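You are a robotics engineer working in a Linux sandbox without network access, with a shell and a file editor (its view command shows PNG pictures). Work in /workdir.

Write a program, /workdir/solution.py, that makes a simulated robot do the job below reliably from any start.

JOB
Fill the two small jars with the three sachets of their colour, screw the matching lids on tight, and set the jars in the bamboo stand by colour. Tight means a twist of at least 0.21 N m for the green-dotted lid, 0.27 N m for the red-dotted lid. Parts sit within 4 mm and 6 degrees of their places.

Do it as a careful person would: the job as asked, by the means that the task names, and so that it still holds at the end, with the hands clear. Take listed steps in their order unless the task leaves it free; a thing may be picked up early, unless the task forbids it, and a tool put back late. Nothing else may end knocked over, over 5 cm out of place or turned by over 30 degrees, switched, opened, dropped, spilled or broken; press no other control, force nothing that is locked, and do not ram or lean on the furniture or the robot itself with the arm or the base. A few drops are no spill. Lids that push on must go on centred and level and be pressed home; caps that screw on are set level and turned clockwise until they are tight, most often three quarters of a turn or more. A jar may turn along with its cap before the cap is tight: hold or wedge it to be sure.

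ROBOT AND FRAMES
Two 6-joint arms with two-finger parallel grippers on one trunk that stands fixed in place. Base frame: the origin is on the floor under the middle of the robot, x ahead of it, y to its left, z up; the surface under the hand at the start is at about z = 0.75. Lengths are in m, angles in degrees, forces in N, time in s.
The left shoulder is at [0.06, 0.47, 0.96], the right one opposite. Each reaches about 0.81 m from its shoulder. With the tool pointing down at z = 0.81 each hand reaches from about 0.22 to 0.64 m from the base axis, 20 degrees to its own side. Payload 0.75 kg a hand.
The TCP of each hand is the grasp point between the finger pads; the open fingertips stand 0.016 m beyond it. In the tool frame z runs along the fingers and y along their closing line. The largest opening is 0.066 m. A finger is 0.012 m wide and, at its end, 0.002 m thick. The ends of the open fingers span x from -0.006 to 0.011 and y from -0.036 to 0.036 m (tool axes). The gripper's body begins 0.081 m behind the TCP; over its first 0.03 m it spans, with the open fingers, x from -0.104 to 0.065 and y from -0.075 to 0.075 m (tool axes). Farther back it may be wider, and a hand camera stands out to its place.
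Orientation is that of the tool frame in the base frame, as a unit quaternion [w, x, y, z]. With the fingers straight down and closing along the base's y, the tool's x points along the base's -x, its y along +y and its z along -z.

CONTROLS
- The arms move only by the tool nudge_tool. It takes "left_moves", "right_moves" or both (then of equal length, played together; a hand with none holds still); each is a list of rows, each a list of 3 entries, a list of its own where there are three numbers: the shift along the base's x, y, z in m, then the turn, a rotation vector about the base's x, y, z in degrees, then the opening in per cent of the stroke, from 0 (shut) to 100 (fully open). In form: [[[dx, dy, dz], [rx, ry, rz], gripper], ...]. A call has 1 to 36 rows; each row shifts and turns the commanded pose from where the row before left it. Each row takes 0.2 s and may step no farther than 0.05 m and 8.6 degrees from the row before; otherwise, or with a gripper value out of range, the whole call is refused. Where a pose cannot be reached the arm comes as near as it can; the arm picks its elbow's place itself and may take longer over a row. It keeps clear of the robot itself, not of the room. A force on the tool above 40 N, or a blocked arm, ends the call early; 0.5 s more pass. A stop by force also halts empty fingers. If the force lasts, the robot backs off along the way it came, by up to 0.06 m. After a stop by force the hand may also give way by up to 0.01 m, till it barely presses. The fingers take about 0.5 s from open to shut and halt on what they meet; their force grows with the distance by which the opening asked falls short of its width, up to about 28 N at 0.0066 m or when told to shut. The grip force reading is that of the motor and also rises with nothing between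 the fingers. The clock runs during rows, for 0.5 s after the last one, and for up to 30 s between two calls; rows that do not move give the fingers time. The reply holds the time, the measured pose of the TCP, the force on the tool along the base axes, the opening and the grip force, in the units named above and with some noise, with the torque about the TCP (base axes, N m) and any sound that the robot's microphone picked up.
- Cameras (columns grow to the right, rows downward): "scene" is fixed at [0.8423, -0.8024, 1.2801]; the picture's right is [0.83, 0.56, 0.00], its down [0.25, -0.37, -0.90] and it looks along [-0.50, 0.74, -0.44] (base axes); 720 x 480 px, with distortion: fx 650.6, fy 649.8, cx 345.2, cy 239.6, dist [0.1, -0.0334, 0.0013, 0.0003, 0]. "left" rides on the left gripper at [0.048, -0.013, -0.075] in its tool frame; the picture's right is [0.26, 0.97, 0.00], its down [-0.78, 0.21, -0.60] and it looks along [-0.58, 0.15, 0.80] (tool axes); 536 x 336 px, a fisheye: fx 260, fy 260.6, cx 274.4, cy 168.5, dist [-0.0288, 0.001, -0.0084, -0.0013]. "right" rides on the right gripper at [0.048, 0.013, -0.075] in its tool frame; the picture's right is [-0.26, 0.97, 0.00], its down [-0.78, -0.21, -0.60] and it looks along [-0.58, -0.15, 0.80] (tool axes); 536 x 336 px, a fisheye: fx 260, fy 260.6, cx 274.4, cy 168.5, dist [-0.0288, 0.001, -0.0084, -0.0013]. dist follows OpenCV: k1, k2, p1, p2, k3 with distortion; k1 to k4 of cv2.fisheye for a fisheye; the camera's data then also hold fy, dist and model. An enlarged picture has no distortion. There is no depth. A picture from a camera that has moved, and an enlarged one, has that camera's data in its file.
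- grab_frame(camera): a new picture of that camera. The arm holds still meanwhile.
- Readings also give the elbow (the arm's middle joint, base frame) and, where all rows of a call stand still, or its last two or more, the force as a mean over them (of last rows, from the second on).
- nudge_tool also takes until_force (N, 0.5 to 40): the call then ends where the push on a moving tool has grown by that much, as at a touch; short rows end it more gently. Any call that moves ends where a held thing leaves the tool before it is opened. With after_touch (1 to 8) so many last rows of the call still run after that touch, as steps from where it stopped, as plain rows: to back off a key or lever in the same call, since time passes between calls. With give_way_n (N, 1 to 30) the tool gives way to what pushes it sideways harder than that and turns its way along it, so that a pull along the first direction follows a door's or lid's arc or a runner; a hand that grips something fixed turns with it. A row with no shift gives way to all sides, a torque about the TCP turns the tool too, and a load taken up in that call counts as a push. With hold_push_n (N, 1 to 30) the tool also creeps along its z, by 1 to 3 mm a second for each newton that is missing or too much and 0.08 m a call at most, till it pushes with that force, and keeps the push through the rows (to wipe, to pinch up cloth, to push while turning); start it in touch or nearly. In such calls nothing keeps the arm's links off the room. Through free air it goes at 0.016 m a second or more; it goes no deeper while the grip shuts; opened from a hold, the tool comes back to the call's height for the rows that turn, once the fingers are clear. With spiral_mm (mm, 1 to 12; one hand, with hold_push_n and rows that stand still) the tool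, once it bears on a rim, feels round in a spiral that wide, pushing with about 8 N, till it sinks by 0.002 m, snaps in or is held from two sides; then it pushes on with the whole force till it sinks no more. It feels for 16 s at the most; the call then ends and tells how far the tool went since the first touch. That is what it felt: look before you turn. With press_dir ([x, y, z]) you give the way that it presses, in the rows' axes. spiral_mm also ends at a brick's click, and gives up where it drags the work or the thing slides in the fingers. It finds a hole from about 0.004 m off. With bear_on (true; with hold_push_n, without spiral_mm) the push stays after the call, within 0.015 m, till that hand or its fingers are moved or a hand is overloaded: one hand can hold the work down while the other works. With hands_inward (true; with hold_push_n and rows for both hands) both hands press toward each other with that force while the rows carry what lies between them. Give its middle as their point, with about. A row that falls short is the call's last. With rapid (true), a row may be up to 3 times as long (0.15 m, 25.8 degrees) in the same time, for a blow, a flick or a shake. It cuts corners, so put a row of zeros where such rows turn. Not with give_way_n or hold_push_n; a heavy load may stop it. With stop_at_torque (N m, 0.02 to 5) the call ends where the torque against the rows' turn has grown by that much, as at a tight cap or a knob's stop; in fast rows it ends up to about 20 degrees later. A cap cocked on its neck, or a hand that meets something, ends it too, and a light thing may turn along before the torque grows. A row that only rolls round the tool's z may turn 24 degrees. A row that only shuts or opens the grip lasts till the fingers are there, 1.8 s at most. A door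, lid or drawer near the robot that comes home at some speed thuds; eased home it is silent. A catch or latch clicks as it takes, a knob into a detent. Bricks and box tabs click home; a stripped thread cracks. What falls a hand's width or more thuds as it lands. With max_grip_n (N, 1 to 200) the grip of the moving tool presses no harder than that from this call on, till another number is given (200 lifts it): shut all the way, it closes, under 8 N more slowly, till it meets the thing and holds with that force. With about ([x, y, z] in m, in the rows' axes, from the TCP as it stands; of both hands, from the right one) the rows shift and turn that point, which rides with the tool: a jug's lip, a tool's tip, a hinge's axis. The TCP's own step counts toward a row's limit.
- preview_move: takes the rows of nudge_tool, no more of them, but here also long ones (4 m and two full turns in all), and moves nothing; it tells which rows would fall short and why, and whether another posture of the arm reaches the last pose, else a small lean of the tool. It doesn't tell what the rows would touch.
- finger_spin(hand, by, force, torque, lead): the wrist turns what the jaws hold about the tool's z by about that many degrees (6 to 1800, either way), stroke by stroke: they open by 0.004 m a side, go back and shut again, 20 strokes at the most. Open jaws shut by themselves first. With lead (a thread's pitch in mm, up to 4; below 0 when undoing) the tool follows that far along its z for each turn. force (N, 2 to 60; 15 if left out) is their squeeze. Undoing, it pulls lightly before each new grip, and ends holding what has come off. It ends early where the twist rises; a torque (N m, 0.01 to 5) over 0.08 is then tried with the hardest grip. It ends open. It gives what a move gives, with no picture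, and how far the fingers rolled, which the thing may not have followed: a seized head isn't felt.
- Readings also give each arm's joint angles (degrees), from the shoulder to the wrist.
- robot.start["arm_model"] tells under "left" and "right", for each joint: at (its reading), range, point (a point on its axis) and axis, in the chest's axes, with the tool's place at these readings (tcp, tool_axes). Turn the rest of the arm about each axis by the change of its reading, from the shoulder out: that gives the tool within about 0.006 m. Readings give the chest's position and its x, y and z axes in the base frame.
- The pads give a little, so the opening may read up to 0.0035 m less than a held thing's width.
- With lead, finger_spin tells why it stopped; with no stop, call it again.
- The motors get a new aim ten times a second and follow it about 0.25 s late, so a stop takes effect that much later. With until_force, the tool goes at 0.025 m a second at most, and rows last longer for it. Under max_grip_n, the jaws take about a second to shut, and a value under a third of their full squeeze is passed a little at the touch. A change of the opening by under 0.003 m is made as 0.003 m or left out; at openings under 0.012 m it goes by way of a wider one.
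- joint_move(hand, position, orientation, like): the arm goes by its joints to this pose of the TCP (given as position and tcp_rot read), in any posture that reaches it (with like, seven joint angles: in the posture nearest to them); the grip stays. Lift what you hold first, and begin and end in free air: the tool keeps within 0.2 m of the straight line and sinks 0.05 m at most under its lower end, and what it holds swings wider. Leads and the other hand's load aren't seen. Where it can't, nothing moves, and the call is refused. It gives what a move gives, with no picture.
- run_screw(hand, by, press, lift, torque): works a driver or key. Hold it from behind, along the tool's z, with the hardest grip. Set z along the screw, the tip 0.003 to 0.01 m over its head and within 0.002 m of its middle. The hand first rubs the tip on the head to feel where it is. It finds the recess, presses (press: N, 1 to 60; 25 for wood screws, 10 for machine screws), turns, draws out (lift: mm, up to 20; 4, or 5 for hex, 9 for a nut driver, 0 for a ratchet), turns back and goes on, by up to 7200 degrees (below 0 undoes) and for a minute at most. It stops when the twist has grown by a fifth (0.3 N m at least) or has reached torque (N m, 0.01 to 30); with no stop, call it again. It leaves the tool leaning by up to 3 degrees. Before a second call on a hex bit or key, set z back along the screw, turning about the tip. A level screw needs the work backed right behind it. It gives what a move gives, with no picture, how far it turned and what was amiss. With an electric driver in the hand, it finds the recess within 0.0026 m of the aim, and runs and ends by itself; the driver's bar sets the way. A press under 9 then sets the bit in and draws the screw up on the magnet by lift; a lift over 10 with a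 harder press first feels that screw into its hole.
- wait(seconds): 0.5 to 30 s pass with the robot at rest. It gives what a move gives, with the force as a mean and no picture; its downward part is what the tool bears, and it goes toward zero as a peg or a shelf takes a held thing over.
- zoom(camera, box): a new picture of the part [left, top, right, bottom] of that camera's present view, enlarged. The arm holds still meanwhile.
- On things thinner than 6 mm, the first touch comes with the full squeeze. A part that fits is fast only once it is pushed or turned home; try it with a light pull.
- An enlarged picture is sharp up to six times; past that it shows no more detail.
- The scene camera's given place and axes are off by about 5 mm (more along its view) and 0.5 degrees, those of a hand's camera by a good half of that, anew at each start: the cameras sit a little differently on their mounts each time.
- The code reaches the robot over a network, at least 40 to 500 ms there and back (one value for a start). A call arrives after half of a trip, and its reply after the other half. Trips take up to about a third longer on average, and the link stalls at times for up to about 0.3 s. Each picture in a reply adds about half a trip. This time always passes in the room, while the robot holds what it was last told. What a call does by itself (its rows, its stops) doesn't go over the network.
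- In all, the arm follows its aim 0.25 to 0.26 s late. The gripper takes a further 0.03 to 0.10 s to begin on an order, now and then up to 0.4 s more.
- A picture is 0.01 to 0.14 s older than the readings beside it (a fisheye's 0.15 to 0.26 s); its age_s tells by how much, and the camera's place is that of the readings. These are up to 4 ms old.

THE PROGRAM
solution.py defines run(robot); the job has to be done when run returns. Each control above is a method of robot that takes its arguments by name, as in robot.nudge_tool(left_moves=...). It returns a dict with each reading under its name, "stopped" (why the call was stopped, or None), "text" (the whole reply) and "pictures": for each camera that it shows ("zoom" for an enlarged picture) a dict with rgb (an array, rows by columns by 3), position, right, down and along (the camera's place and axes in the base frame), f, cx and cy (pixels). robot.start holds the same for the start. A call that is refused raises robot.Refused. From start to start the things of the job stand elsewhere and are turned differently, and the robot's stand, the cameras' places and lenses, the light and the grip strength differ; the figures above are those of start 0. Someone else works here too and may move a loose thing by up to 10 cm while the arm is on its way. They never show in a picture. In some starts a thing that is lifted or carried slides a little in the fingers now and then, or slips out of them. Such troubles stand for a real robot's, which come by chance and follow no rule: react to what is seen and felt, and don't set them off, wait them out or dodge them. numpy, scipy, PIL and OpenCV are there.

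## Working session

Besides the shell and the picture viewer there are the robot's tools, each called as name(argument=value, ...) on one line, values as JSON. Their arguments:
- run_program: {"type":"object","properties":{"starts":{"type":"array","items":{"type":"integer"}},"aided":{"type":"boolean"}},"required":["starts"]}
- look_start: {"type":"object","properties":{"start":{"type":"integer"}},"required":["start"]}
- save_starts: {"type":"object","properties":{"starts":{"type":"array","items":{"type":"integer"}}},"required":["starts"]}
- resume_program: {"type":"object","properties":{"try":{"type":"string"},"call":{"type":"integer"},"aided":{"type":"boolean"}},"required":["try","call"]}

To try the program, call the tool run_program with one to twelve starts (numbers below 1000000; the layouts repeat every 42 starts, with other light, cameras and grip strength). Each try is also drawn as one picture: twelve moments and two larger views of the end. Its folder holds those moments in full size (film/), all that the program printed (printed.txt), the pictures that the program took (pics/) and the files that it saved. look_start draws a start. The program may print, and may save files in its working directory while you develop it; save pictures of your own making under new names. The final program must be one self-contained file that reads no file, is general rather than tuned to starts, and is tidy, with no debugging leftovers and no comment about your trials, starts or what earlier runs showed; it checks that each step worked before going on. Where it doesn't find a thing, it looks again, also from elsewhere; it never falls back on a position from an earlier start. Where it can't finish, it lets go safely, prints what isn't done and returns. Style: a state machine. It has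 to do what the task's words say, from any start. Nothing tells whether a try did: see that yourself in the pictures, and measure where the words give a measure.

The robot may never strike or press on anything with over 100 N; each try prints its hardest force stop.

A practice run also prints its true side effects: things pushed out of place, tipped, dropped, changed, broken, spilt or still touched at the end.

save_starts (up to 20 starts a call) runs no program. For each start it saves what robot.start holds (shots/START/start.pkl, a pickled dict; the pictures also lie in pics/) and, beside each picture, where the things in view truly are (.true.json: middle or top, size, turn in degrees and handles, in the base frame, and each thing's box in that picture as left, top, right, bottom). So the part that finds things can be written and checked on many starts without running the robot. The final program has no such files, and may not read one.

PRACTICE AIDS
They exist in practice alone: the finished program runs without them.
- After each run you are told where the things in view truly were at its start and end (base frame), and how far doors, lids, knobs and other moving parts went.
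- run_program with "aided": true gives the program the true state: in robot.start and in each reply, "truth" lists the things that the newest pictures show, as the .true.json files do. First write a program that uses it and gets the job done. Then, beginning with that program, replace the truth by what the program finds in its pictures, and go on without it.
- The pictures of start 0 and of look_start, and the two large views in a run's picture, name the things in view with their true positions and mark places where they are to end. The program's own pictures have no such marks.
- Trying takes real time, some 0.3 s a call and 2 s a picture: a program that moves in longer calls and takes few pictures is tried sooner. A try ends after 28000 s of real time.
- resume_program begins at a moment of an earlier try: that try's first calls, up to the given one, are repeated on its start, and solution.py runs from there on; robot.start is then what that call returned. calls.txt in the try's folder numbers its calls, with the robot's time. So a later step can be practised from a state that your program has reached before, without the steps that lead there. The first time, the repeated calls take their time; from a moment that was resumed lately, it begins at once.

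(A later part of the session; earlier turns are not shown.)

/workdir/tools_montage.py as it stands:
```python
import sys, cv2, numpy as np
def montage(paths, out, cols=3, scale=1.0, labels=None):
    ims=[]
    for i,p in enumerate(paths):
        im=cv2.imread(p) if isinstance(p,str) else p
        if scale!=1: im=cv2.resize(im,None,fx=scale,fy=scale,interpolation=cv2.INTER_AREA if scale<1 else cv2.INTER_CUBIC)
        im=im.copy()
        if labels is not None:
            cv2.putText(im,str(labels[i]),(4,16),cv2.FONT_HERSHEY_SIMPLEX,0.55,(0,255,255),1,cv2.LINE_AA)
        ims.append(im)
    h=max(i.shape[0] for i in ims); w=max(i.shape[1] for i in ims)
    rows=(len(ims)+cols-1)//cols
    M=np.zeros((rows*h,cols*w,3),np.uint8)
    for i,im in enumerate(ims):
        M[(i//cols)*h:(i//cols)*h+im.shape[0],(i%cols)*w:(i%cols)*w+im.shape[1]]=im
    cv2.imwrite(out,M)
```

View /workdir/tmp/m1.png

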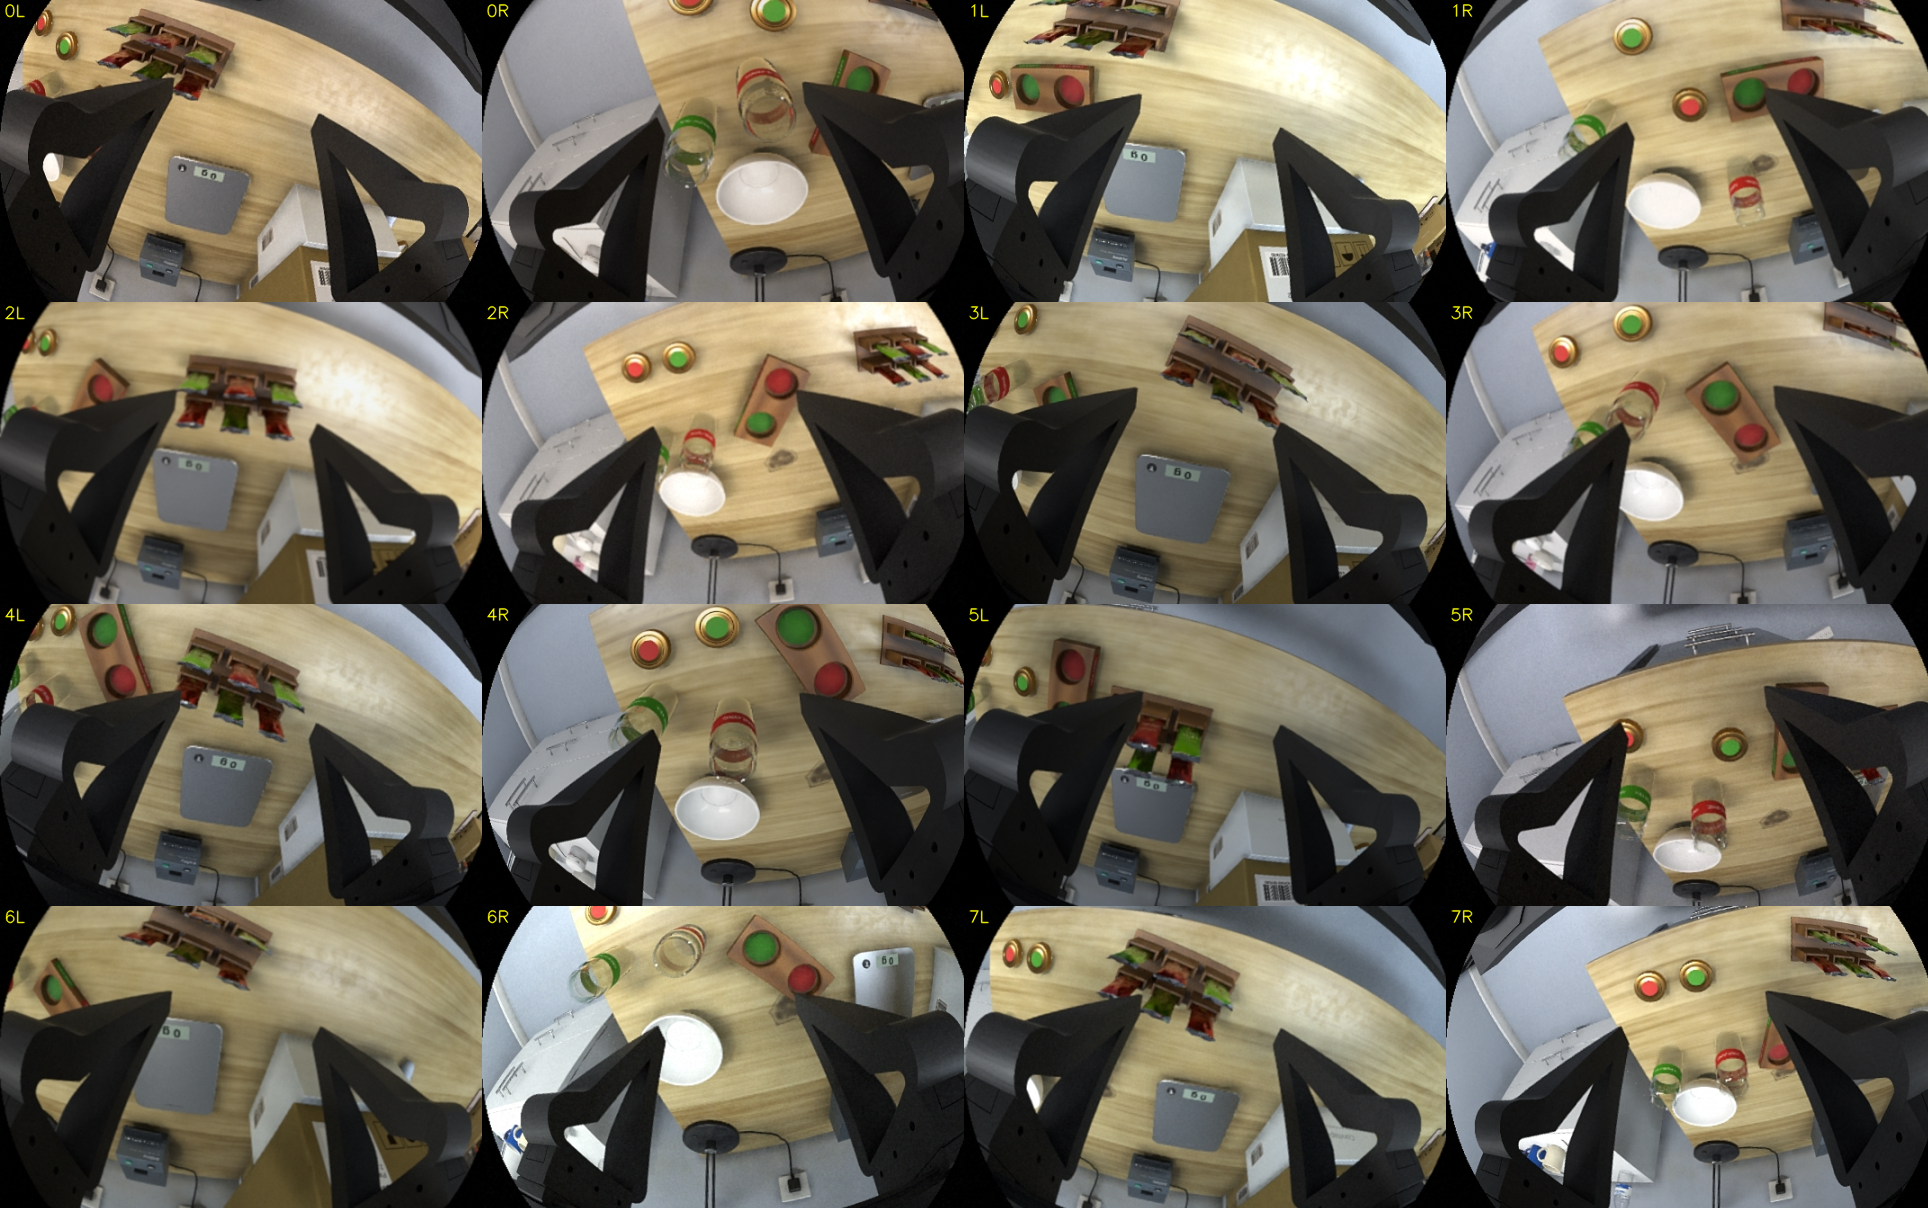

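```bash
cd /workdir; cat > geo.py <<'E'
import numpy as np, cv2, json, pickle
from scipy.spatial.transform import Rotation as Rot
def camR(p): return np.array([p['right'],p['down'],p['along']],float).T
def proj_c(p,X):
    X=np.atleast_2d(X); f=p['f']; fy=p.get('fy',f); m=p.get('model')
    if m=='fisheye':
        r=np.hypot(X[:,0],X[:,1])+1e-12; th=np.arctan2(r,X[:,2]); k=p['dist']
        td=th*(1+k[0]*th**2+k[1]*th**4+k[2]*th**6+k[3]*th**8)
        x=X[:,0]/r*td; y=X[:,1]/r*td
    else:
        x=X[:,0]/X[:,2]; y=X[:,1]/X[:,2]
        if m=='radial':
            k1,k2,p1,p2,k3=p['dist']; r2=x*x+y*y; g=1+k1*r2+k2*r2*r2+k3*r2**3
            x,y=x*g+2*p1*x*y+p2*(r2+2*x*x), y*g+p1*(r2+2*y*y)+2*p2*x*y
    return np.stack([f*x+p['cx'],fy*y+p['cy']],1)
def proj(p,P,R=None,t=None):
    R=camR(p) if R is None else R; t=np.array(p['position']) if t is None else t
    return proj_c(p,(np.atleast_2d(P)-t)@R)
def rays_c(p,uv):
    uv=np.atleast_2d(np.array(uv,float)); f=p['f']; fy=p.get('fy',f); m=p.get('model')
    x=(uv[:,0]-p['cx'])/f; y=(uv[:,1]-p['cy'])/fy
    if m=='fisheye':
        td=np.hypot(x,y)+1e-12; th=td.copy(); k=p['dist']
        for _ in range(12): th=td/(1+k[0]*th**2+k[1]*th**4+k[2]*th**6+k[3]*th**8)
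        return np.stack([x/td*np.sin(th),y/td*np.sin(th),np.cos(th)],1)
    if m=='radial':
        k1,k2,p1,p2,k3=p['dist']; x0,y0=x.copy(),y.copy()
        for _ in range(10):
            r2=x*x+y*y; g=1+k1*r2+k2*r2*r2+k3*r2**3
            x,y=(x0-2*p1*x*y-p2*(r2+2*x*x))/g,(y0-p1*(r2+2*y*y)-2*p2*x*y)/g
    d=np.stack([x,y,np.ones_like(x)],1); return d/np.linalg.norm(d,axis=1,keepdims=True)
def quatR(q): return Rot.from_quat([q[1],q[2],q[3],q[0]]).as_matrix()
E
python3 - <<'E'
from geo import *
for i in (0,2,4):
  d=pickle.load(open(f'shots/{i}/start.pkl','rb'))
  for c in ('right','scene'):
    p=d['pictures'][c]
    for t in json.load(open(f'shots/{i}/pics/000_{c}.true.json'))['things']:
        if 'lid' in t['name'] or 'bowl' in t['name']:
            b=t['box']; print(i,c,t['name'],b,((b[0]+b[2])/2,(b[1]+b[3])/2),proj(p,t['centre']).round(1))
E
```

```text
0 right green-dotted lid [297, -14, 353, 38] (325.0, 12.0) [[322.1  12.6]]
0 right red-dotted lid [201, -31, 260, 20] (230.5, -5.5) [[229.8  -4.2]]
0 right cereal bowl [261, 170, 363, 250] (312.0, 210.0) [[310.4 204.1]]
0 scene green-dotted lid [287, 351, 333, 389] (310.0, 370.0) [[306.  366.1]]
0 scene red-dotted lid [205, 377, 256, 420] (230.5, 398.5) [[226.7 394.3]]
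0 scene cereal bowl [406, 398, 569, 492] (487.5, 445.0) [[475.7 473. ]]
2 right green-dotted lid [198, 42, 239, 81] (218.5, 61.5) [[220.   71.5]]
2 right red-dotted lid [152, 53, 192, 92] (172.0, 72.5) [[172.9  83.1]]
2 scene green-dotted lid [303, 355, 353, 393] (328.0, 374.0) [[328.7 371.1]]
2 scene red-dotted lid [302, 397, 357, 444] (329.5, 420.5) [[330.  418.1]]
4 right green-dotted lid [234, 2, 287, 50] (260.5, 26.0) [[255.3  25.8]]
4 right red-dotted lid [161, 25, 213, 76] (187.0, 50.5) [[183.4  54.6]]
4 right cereal bowl [213, 191, 310, 262] (261.5, 226.5) [[267.9 219. ]]
4 scene green-dotted lid [338, 342, 392, 378] (365.0, 360.0) [[361.2 360.5]]
4 scene red-dotted lid [367, 381, 429, 426] (398.0, 403.5) [[393.3 403.6]]
4 scene cereal bowl [568, 284, 725, 381] (646.5, 332.5) [[636.5 338.8]]
```

```bash
cd /workdir; cat > devlib.py <<'E'
import numpy as np, cv2, json, pickle, time
from scipy.spatial.transform import Rotation as Rot
def camR(p): return np.array([p['right'],p['down'],p['along']],float).T
def proj_c(p,X):
    X=np.atleast_2d(X); f=p['f']; fy=p.get('fy',f); m=p.get('model')
    if m=='fisheye':
        r=np.hypot(X[:,0],X[:,1])+1e-12; th=np.arctan2(r,X[:,2]); k=p['dist']
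        td=th*(1+k[0]*th**2+k[1]*th**4+k[2]*th**6+k[3]*th**8)
        x=X[:,0]/r*td; y=X[:,1]/r*td
    else:
        x=X[:,0]/X[:,2]; y=X[:,1]/X[:,2]
        if m=='radial':
            k1,k2,p1,p2,k3=p['dist']; r2=x*x+y*y; g=1+k1*r2+k2*r2*r2+k3*r2**3
            x,y=x*g+2*p1*x*y+p2*(r2+2*x*x), y*g+p1*(r2+2*y*y)+2*p2*x*y
    return np.stack([f*x+p['cx'],fy*y+p['cy']],1)
def proj(p,P): return proj_c(p,(np.atleast_2d(P)-np.array(p['position']))@camR(p))
def quatR(q): return Rot.from_quat([q[1],q[2],q[3],q[0]]).as_matrix()
DOWN=np.diag([-1.,1,-1])
def toolR(yaw=0,pitch=0,roll=0):
    return (Rot.from_euler('z',yaw,degrees=True)*Rot.from_euler('y',-pitch,degrees=True)).as_matrix()@DOWN@Rot.from_euler('z',roll,degrees=True).as_matrix()
class Dev:
    def __init__(s,robot):
        s.r=robot; s.last=robot.start; s.log=[]
        s.cmd={h:s.pose(h) for h in('left','right')}; s.g={'left':100,'right':100}
    def pose(s,h): return np.array(s.last[h+'_position'],float),quatR(s.last[h+'_tcp_rot'])
    def call(s,name,**k):
        r=getattr(s.r,name)(**k)
        if 'left_position' in r: s.last=r
        s.log.append((name,k,{a:({c:{x:y for x,y in p.items() if x!='rgb'} for c,p in b.items()} if a=='pictures' else b) for a,b in r.items()}))
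        return r
    def save(s): pickle.dump(s.log,open('log.pkl','wb'))
    def rows(s,h,p,R,g=None,v=0.04,w=8,settle=0):
        p0,R0=s.cmd[h]; g=s.g[h] if g is None else g
        d=np.array(p)-p0; rv=Rot.from_matrix(R@R0.T).as_rotvec(degrees=True)
        n=int(max(1,np.ceil(np.linalg.norm(d)/v),np.ceil(np.linalg.norm(rv)/w)))
        s.cmd[h]=(np.array(p,float),R); s.g[h]=g
        return [[(d/n).tolist(),(rv/n).tolist(),g]]*n+[[[0,0,0],[0,0,0],g]]*settle
    def go(s,h,p,R=None,g=None,v=0.04,w=8,settle=0,**k):
        R=s.cmd[h][1] if R is None else R
        rows=s.rows(h,p,R,g,v,w,settle)
        for i in range(0,len(rows),36): r=s.call('nudge_tool',**{h+'_moves':rows[i:i+36]},**k)
        q,Q=s.pose(h)
        print(h,'t',r['time_s'],'cmd',np.round(p,4),'err mm',np.round((q-p)*1000,1),'rot',Rot.from_matrix(Q@R.T).as_rotvec(degrees=True).round(1),'F',r[h+'_force'],'T',r[h+'_wrist_torque'],'open',r[h+'_opening'],r[h+'_grasp_force'],'stop',r['stopped'],list(r.get('pictures',{})))
        return r
    def zoom(s,cam,pic,P,half):
        u,v=proj(pic,P)[0]; H,W=pic['rgb'].shape[:2]
        return s.call('zoom',camera=cam,box=[float(u-half*W/H),float(v-half),float(u+half*W/H),float(v+half)])
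E
cat > body.py <<'E'
def run(robot):
    D=Dev(robot)
    try:
        T=robot.start['truth']; print(type(T), T if not isinstance(T,dict) else T.keys())
        sc=robot.start['pictures']['scene']
        r=D.zoom('scene',sc,[0.507,-0.303,0.86],45); print(r['text']); print({k:(v.shape if k=='rgb' else v) for k,v in r['pictures']['zoom'].items()}); print(r.keys())
        D.zoom('scene',sc,[0.371,-0.359,0.758],40)
        D.zoom('scene',sc,[0.583,-0.164,0.762],55)
        D.zoom('scene',sc,[0.382,-0.021,0.81],65)
        r=D.go('right',[0.371,-0.359,0.95],DOWN); print(r['text'])
        r=D.go('right',[0.371,-0.359,0.83],DOWN)
        r=D.go('right',[0.371,-0.359,0.83],DOWN)
        r=D.call('grab_frame',camera='right'); print(r['text']); p=r['pictures']['right']
        r=D.zoom('right',p,[0.371,-0.359,0.766],70); print(r['text']); print({k:(v.shape if k=='rgb' else v) for k,v in r['pictures']['zoom'].items()})
        r=D.call('zoom',camera='right',box=[150,60,400,180]);print({k:(v.shape if k=='rgb' else v) for k,v in r['pictures']['zoom'].items()})
        r=D.call('zoom',camera='right',box=[170,100,230,160]);print({k:(v.shape if k=='rgb' else v) for k,v in r['pictures']['zoom'].items()})
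        D.go('right',[0.371,-0.359,0.95],DOWN)
        D.go('right',[0.507,-0.303,0.95],DOWN)
        r=D.call('grab_frame',camera='right'); p=r['pictures']['right']
        r=D.zoom('right',p,[0.507,-0.303,0.87],80)
        D.go('left',[0.385,0.0,0.95],DOWN)
        r=D.call('grab_frame',camera='left'); p=r['pictures']['left']
        r=D.zoom('left',p,[0.382,-0.021,0.85],100)
        D.go('left',[0.385,0.0,0.95],DOWN,g=0,settle=4)
        r=D.call('grab_frame',camera='left'); p=r['pictures']['left']
        r=D.zoom('left',p,D.pose('left')[0],50)
    finally: D.save()
E
cat devlib.py body.py > solution.py
```

```text
(no output)
```

run_program(starts=[0], aided=true)

```text
start 0: the program crashed; ended at 12 s after 18 calls; force stops 0; side effects: none; picture: runs/003_start0/film.png
truly, at the start (base frame, m): bamboo jar stand middle [0.583, -0.164, 0.762], turned -24.0 degrees; small jar middle [0.546, -0.4, 0.817], turned -121.0 degrees; slim tea sachet middle [0.367, 0.037, 0.816], turned -97.0 degrees; slim tea sachet middle [0.354, -0.074, 0.816], turned -97.0 degrees; slim tea sachet middle [0.404, -0.024, 0.816], turned -97.0 degrees; small jar middle [0.507, -0.303, 0.817], turned 137.0 degrees; slim tea sachet middle [0.361, -0.018, 0.816], turned -97.0 degrees; slim tea sachet middle [0.411, 0.032, 0.816], turned -97.0 degrees; slim tea sachet middle [0.397, -0.079, 0.816], turned -97.0 degrees; green-dotted lid middle [0.418, -0.262, 0.758], turned -85.0 degrees; red-dotted lid middle [0.371, -0.359, 0.758], turned -94.0 degrees; sachet rack middle [0.382, -0.021, 0.775], turned -97.0 degrees; cereal bowl middle [0.68, -0.33, 0.784], turned -90.0 degrees; kitchen scale tare button middle [0.607, 0.041, 0.769], slid to -0.0 (shut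 0.0, open 0.002)
truly, at the end (base frame, m): bamboo jar stand middle [0.583, -0.164, 0.762], turned -24.0 degrees; small jar middle [0.546, -0.4, 0.817], turned -121.0 degrees; slim tea sachet middle [0.367, 0.037, 0.816], turned -97.0 degrees; slim tea sachet middle [0.354, -0.074, 0.816], turned -97.0 degrees; slim tea sachet middle [0.404, -0.024, 0.816], turned -97.0 degrees; small jar middle [0.507, -0.303, 0.817], turned 137.0 degrees; slim tea sachet middle [0.361, -0.018, 0.816], turned -97.0 degrees; slim tea sachet middle [0.411, 0.032, 0.816], turned -97.0 degrees; slim tea sachet middle [0.397, -0.079, 0.816], turned -97.0 degrees; green-dotted lid middle [0.418, -0.262, 0.758], turned -85.0 degrees; red-dotted lid middle [0.371, -0.359, 0.758], turned -94.0 degrees; sachet rack middle [0.382, -0.021, 0.775], turned -97.0 degrees; cereal bowl middle [0.68, -0.33, 0.784], turned -90.0 degrees; kitchen scale tare button middle [0.607, 0.041, 0.769], slid to -0.0 (shut 0.0, open 0.002); kitchen scale middle [0.69, 0.1, 0.759], turned -87.0 degrees
truly, parts that move: kitchen scale tare button slides from 0 (shut) to 2 (open) mm: -0 at the start, -0 to -0 on the way, -0 at the end
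.0]]
right t 4.1 cmd [ 0.371 -0.359  0.83 ] err mm [0.6 1.2 9.6] rot [ 0.3 -0.7  0.2] F [2.2, 2.2, 3.8] T [-0.12, 0.21, -0.02] open 0.0659 0.1 stop None []
right t 5.0 cmd [ 0.371 -0.359  0.83 ] err mm [0.2 1.  7.6] rot [ 0.3 -0.7  0.2] F [2.3, 0.9, 4.9] T [-0.1, 0.25, 0.04] open 0.0659 0.0 stop None []
taken
1.91 times; it has an f, cx and cy of its own
{'position': array([ 0.3222, -0.346 ,  0.9117]), 'right': array([0.2513, 0.9679, 0.0073]), 'down': array([ 0.7694, -0.2044,  0.6053]), 'along': array([ 0.5874, -0.1464, -0.796 ]), 'f': 497.4, 'cx': 275.4, 'cy': 463.1, 'age_s': 0.211, 'rgb': (536, 536, 3)}
{'position': array([ 0.3221, -0.346 ,  0.9116]), 'right': array([0.2514, 0.9679, 0.0072]), 'down': array([ 0.7695, -0.2043,  0.6052]), 'along': array([ 0.5872, -0.1465, -0.7961]), 'f': 472.1, 'cx': 266.3, 'cy': 372.5, 'age_s': 0.215, 'rgb': (536, 536, 3)}
{'position': array([ 0.3221, -0.346 ,  0.9115]), 'right': array([0.2514, 0.9678, 0.0071]), 'down': array([ 0.7696, -0.2043,  0.605 ]), 'along': array([ 0.587 , -0.1466, -0.7962]), 'f': 1999.6, 'cx': 879.5, 'cy': 588.4, 'age_s': 0.22, 'rgb': (536, 536, 3)}
right t 7.9 cmd [ 0.371 -0.359  0.95 ] err mm [-3.1 -0.6 -6.6] rot [-0.3  1.3  0.2] F [-0.1, 0.5, -6.8] T [0.05, -0.24, -0.01] open 0.0659 0.0 stop None []
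right t 9.4 cmd [ 0.507 -0.303  0.95 ] err mm [-2.9 -2.9  0.8] rot [0.1 0.  0.2] F [-13.1, -5.3, -3.6] T [0.06, -0.26, 0.03] open 0.0659 0.0 stop None []
left t 11.7 cmd [0.385 0.    0.95 ] err mm [-0.9  3.4  1.9] rot [-0.1  0.  -0.2] F [-12.8, 19.2, -5.6] T [-0.21, -0.19, -0.05] open 0.0659 0.1 stop None []
Traceback (most recent call last):
  File "solution.py", line 70, in run
    r=D.zoom('left',p,[0.382,-0.021,0.85],100)
  File "solution.py", line 47, in zoom
    return s.call('zoom',camera=cam,box=[float(u-half*W/H),float(v-half),float(u+half*W/H),float(v+half)])
           ~~~~~~^^^^^^^^^^^^^^^^^^^^^^^^^^^^^^^^^^^^^^^^^^^^^^^^^^^^^^^^^^^^^^^^^^^^^^^^^^^^^^^^^^^^^^^^^
  File "solution.py", line 27, in call
    r=getattr(s.r,name)(**k)
Refused: -36.58286069489067 is not a number from 0 to 336
```

```bash
cd /workdir; ls -R runs/003_start0; cut -c1-600 runs/003_start0/printed.txt | head -90; cat runs/003_start0/calls.txt | cut -c1-200
```

```text
runs/003_start0:
calls.txt
film
film.png
log.pkl
pics
printed.txt
solution.py

runs/003_start0/film:
00_0s.png
01_0s.png
02_5s.png
03_5s.png
04_5s.png
05_5s.png
06_12s.png
07_12s.png
08_12s.png
09_12s.png
10_12s.png
11_12s.png

runs/003_start0/pics:
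000_left.json
000_left.png
000_right.json
000_right.png
000_scene.json
000_scene.png
001_zoom.json
001_zoom.png
002_zoom.json
002_zoom.png
003_zoom.json
003_zoom.png
004_zoom.json
004_zoom.png
009_right.json
009_right.png
010_zoom.json
010_zoom.png
011_zoom.json
011_zoom.png
012_zoom.json
012_zoom.png
015_right.json
015_right.png
016_zoom.json
016_zoom.png
019_left.json
019_left.png
<class 'list'> [{'name': 'bamboo jar stand', 'centre': [0.583, -0.164, 0.762], 'size': [0.176, 0.084, 0.024], 'yaw': -24.0, 'tilt': 0, 'foot_top_z': [0.75, 0.774]}, {'name': 'small jar', 'centre': [0.546, -0.4, 0.817], 'size': [0.058, 0.058, 0.134], 'yaw': -121.0, 'tilt': 0, 'foot_top_z': [0.75, 0.884]}, {'name': 'slim tea sachet', 'centre': [0.367, 0.037, 0.816], 'size': [0.036, 0.12, 0.007], 'yaw': -97.0, 'tilt': 90, 'foot_top_z': [0.756, 0.876]}, {'name': 'slim tea sachet', 'centre': [0.354, -0.074, 0.816], 'size': [0.036, 0.12, 0.007], 'yaw': -97.0, 'tilt': 90, 'foot_top_z': [0.756, 0.876]
5.34 times; it has an f, cx and cy of its own
{'position': array([ 0.8423, -0.8024,  1.2801]), 'right': array([0.83  , 0.5578, 0.    ]), 'down': array([ 0.2475, -0.3683, -0.8962]), 'along': array([-0.4999,  0.7438, -0.4437]), 'f': 3477.3, 'cx': 358.8, 'cy': -283.1, 'age_s': 0.084, 'rgb': (482, 720, 3)}
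dict_keys(['stopped', 'text', '5.34 times; it has an f, cx and cy of its own', 'truth', 'pictures'])
right t 2.7 cmd [ 0.371 -0.359  0.95 ] err mm [ 1.5  2.9 -1.1] rot [-0.2  0.9  0.2] F [10.2, 4.0, 1.2] T [-0.08, 0.23, -0.02] open 0.0659 0.1 stop None []
time_s: 2.7
left_position: [0.343, 0.0871, 1.0446]
left_tcp_rot: [-0.005, 0.001, 1.0, 0.004]
left_force: [1.6, -2.2, 1.9]
left_wrist_torque: [0.27, 0.13, 0.04]
left_opening: 0.0659
left_grasp_force: 0.1
left_joint angles: [53.5, 25.0, 0.0, 57.8, 0.1, 97.9, 53.4]
left_elbow: [0.1681, 0.325, 1.207]
right_position: [0.3725, -0.3561, 0.9489]
right_tcp_rot: [-0.008, -0.002, 1.0, -0.002]
right_force: [10.2, 4.0, 1.2]
right_wrist_torque: [-0.08, 0.23, -0.02]
right_opening: 0.0659
right_grasp_force: 0.1
right_joint angles: [20.0, -0.4, 0.0, 112.3, 0.1, 69.1, 19.7]
right_elbow: [0.1142, -0.45, 1.2601]
right joints allow a turn about the tool's z of: [150.0, -190.0]
chest position: [-0.0, 0.0, 0.9602]
chest axes: [[1.0, 0.0, 0.0], [0.0, 1.0, 0.0], [0.0, 0.0, 1.0]]
right t 4.1 cmd [ 0.371 -0.359  0.83 ] err mm [0.6 1.2 9.6] rot [ 0.3 -0.7  0.2] F [2.2, 2.2, 3.8] T [-0.12, 0.21, -0.02] open 0.0659 0.1 stop None []
right t 5.0 cmd [ 0.371 -0.359  0.83 ] err mm [0.2 1.  7.6] rot [ 0.3 -0.7  0.2] F [2.3, 0.9, 4.9] T [-0.1, 0.25, 0.04] open 0.0659 0.0 stop None []
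taken
1.91 times; it has an f, cx and cy of its own
{'position': array([ 0.3222, -0.346 ,  0.9117]), 'right': array([0.2513, 0.9679, 0.0073]), 'down': array([ 0.7694, -0.2044,  0.6053]), 'along': array([ 0.5874, -0.1464, -0.796 ]), 'f': 497.4, 'cx': 275.4, 'cy': 463.1, 'age_s': 0.211, 'rgb': (536, 536, 3)}
{'position': array([ 0.3221, -0.346 ,  0.9116]), 'right': array([0.2514, 0.9679, 0.0072]), 'down': array([ 0.7695, -0.2043,  0.6052]), 'along': array([ 0.5872, -0.1465, -0.7961]), 'f': 472.1, 'cx': 266.3, 'cy': 372.5, 'age_s': 0.215, 'rgb': (536, 536, 3)}
{'position': array([ 0.3221, -0.346 ,  0.9115]), 'right': array([0.2514, 0.9678, 0.0071]), 'down': array([ 0.7696, -0.2043,  0.605 ]), 'along': array([ 0.587 , -0.1466, -0.7962]), 'f': 1999.6, 'cx': 879.5, 'cy': 588.4, 'age_s': 0.22, 'rgb': (536, 536, 3)}
right t 7.9 cmd [ 0.371 -0.359  0.95 ] err mm [-3.1 -0.6 -6.6] rot [-0.3  1.3  0.2] F [-0.1, 0.5, -6.8] T [0.05, -0.24, -0.01] open 0.0659 0.0 stop None []
right t 9.4 cmd [ 0.507 -0.303  0.95 ] err mm [-2.9 -2.9  0.8] rot [0.1 0.  0.2] F [-13.1, -5.3, -3.6] T [0.06, -0.26, 0.03] open 0.0659 0.0 stop None []
left t 11.7 cmd [0.385 0.    0.95 ] err mm [-0.9  3.4  1.9] rot [-0.1  0.  -0.2] F [-12.8, 19.2, -5.6] T [-0.21, -0.19, -0.05] open 0.0659 0.1 stop None []
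Traceback (most recent call last):
  File "solution.py", line 70, in run
    r=D.zoom('left',p,[0.382,-0.021,0.85],100)
  File "solution.py", line 47, in zoom
    return s.call('zoom',camera=cam,box=[float(u-half*W/H),float(v-half),float(u+half*W/H),float(v+half)])
           ~~~~~~^^^^^^^^^^^^^^^^^^^^^^^^^^^^^^^^^^^^^^^^^^^^^^^^^^^^^^^^^^^^^^^^^^^^^^^^^^^^^^^^^^^^^^^^^
  File "solution.py", line 27, in call
    r=getattr(s.r,name)(**k)
Refused: -36.58286069489067 is not a number from 0 to 336
1 0.1 s zoom
2 0.5 s zoom
3 0.9 s zoom
4 1.2 s zoom
5 2.7 s nudge_tool
6 4.1 s nudge_tool
7 5.0 s nudge_tool
8 5.3 s grab_frame
9 5.7 s zoom
10 6.0 s zoom
11 6.4 s zoom
12 7.9 s nudge_tool
13 9.4 s nudge_tool
14 9.7 s grab_frame
15 10.0 s zoom
16 11.7 s nudge_tool
17 12.0 s grab_frame
```

```bash
cd /workdir; python3 -c "
from tools_montage import *
d='runs/003_start0/pics/'
n=['001_zoom','002_zoom','003_zoom','004_zoom','009_right','010_zoom','011_zoom','012_zoom','015_right','016_zoom','019_left']
montage([d+x+'.png' for x in n[:4]],'tmp/m1.png',2,1,n[:4])
montage([d+x+'.png' for x in n[4:10]],'tmp/m2.png',3,1,n[4:])
"
```

```text
(no output)
```

View /workdir/tmp/m1.png

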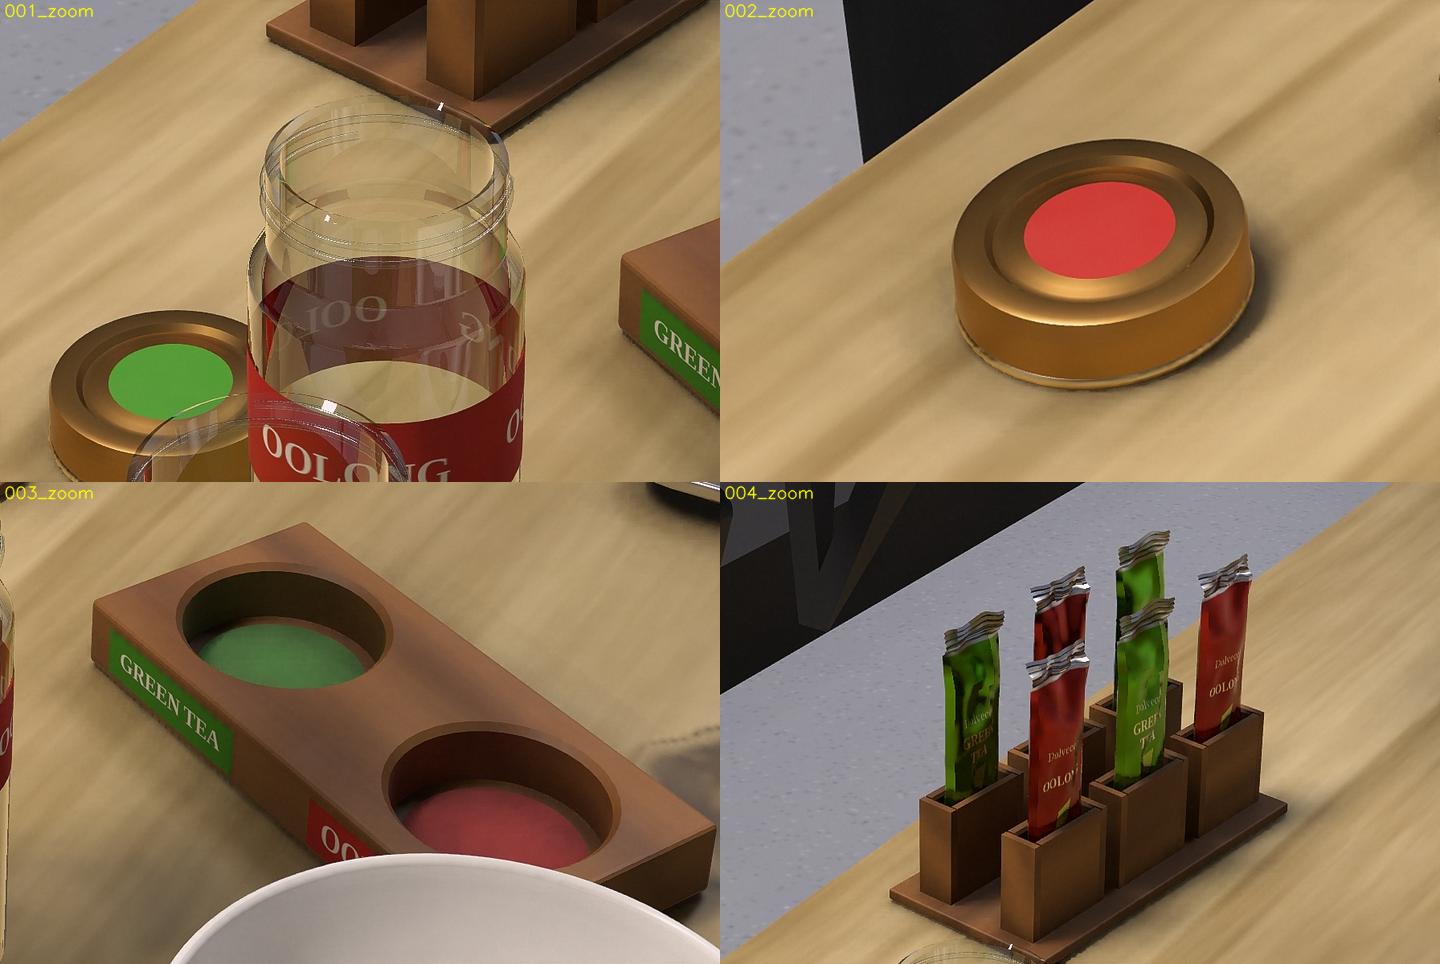

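View /workdir/tmp/m2.png

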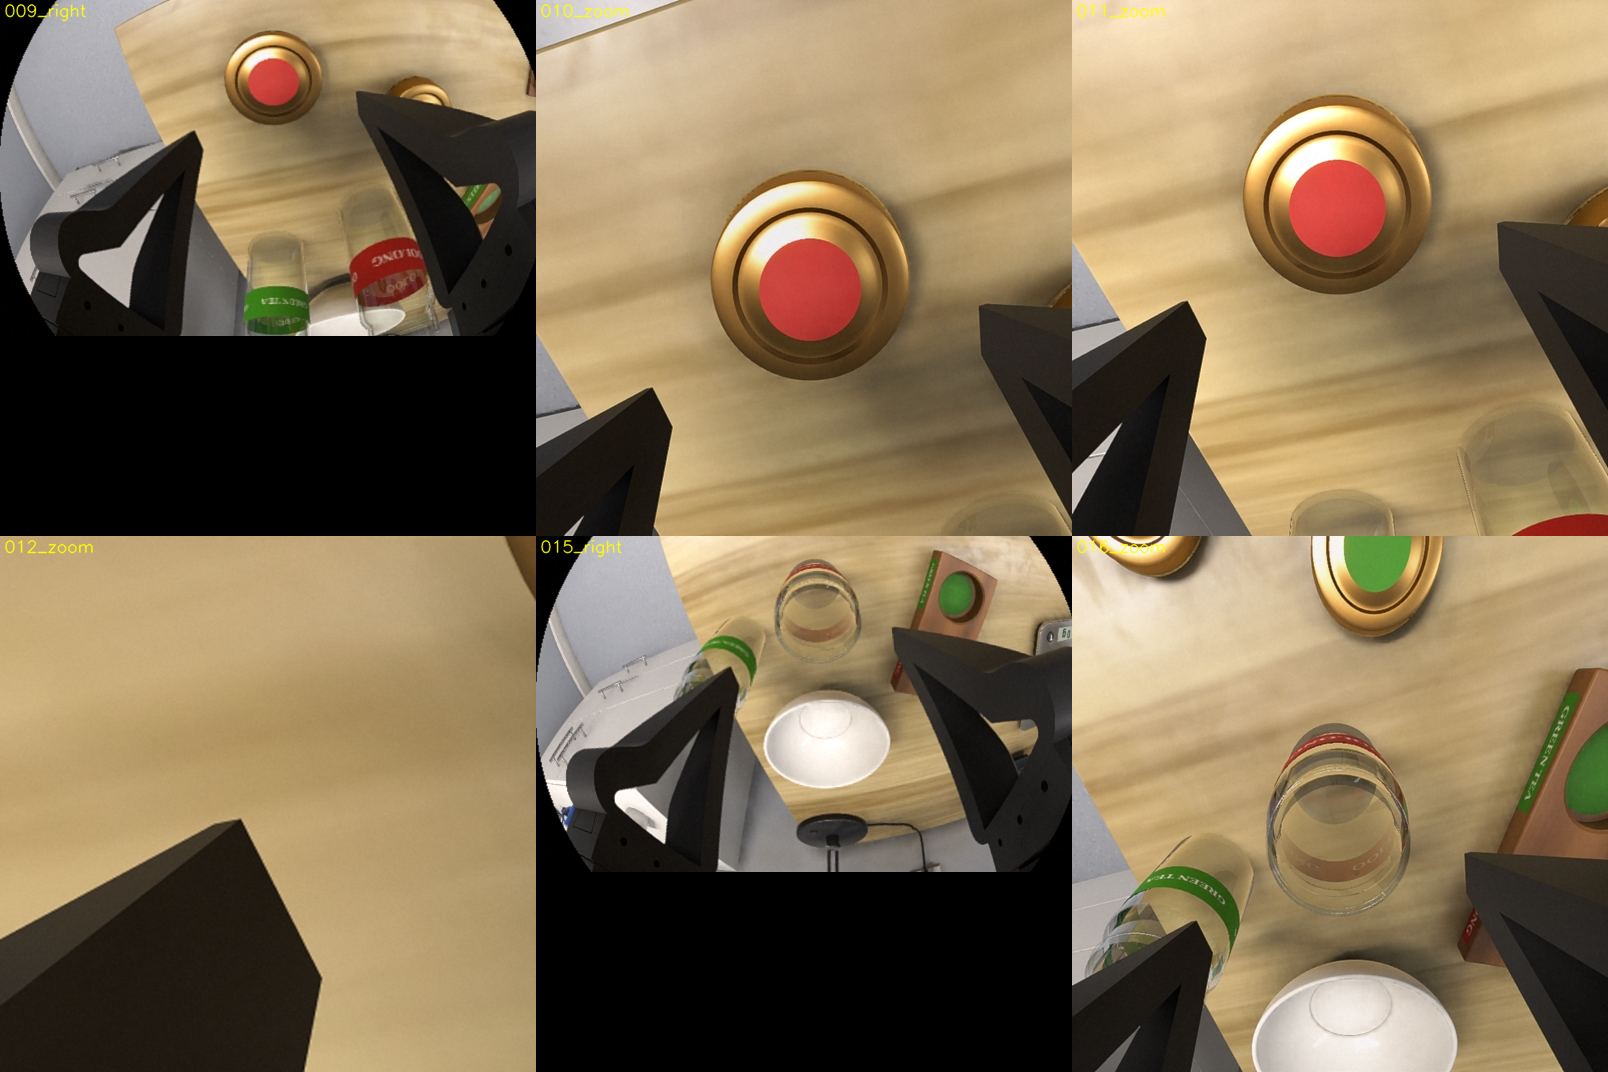

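```bash
cd /workdir; python3 - <<'E'
s=open('devlib.py').read()
s=s[:s.index('    def zoom(')]+'''    def cam(s,h):
        p,R=s.pose(h); p0=np.array(s.r.start[h+'_position']); R0=quatR(s.r.start[h+'_tcp_rot']); c=dict(s.r.start['pictures'][h])
        C=R@R0.T@camR(c); c['position']=p+R@R0.T@(c['position']-p0); c['right'],c['down'],c['along']=C.T
        return c
    def zoom(s,cam,P,rad):
        pic=s.r.start['pictures']['scene'] if cam=='scene' else s.cam(cam)
        u,v=proj(pic,P)[0]; H,W=pic['rgb'].shape[:2]
        half=pic['f']*rad/np.linalg.norm(np.array(P)-pic['position'])
        if not(0<u<W and 0<v<H): return None
        b=[max(0,u-half),max(0,v-half),min(W,u+half),min(H,v+half)]
        return s.call('zoom',camera=cam,box=[float(x) for x in b])
    def things(s,name): return [t for t in s.r.start['truth'] if name in t['name']]
'''
open('devlib.py','w').write(s)
E
cat > body.py <<'E'
def run(robot):
    D=Dev(robot)
    try:
        lids=[np.array(t['centre']) for t in D.things('lid')]
        st=D.things('stand')[0]; sc=np.array(st['centre']); a=np.radians(st['yaw']); u=np.array([np.cos(a),np.sin(a),0])
        pts=lids+[sc+0.044*u,sc-0.044*u]
        mid=(lids[0]+lids[1]+sc)/3
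        D.go('left',[0.3,0.3,1.05],DOWN)
        def shoot(h):
            D.call('grab_frame',camera=h)
            for P in pts: D.zoom(h,P,0.06)
        for (dx,dy,z,yaw,pitch) in [(0,0,1.02,0,0),(0,0,1.06,0,0),(0,0,1.02,0,0),(-0.06,0,0.96,0,0),(-0.06,0,0.96,40,0),(-0.06,0,0.96,80,0),(0.0,-0.05,0.98,20,-15),(-0.1,0,0.98,20,20),(-0.03,0.03,0.98,20,-10),(-0.03,-0.03,0.98,20,-10),(-0.03,0.03,0.98,-30,-10),(0,0,1.02,0,0)]:
            D.go('right',[mid[0]+dx,mid[1]+dy,z],toolR(yaw,pitch),settle=1); shoot('right')
        D.go('right',[0.3,-0.4,1.05],DOWN)
        for (x,y,z,yaw,pitch) in [(0.35,0.05,1.0,-50,0),(0.35,0.05,1.0,-70,10),(0.35,0.0,0.97,-60,0),(0.3,0.05,1.0,-40,-10)]:
            D.go('left',[x,y,z],toolR(yaw,pitch),settle=1); shoot('left')
    finally: D.save()
E
cat devlib.py body.py > solution.py
```

```text
(no output)
```

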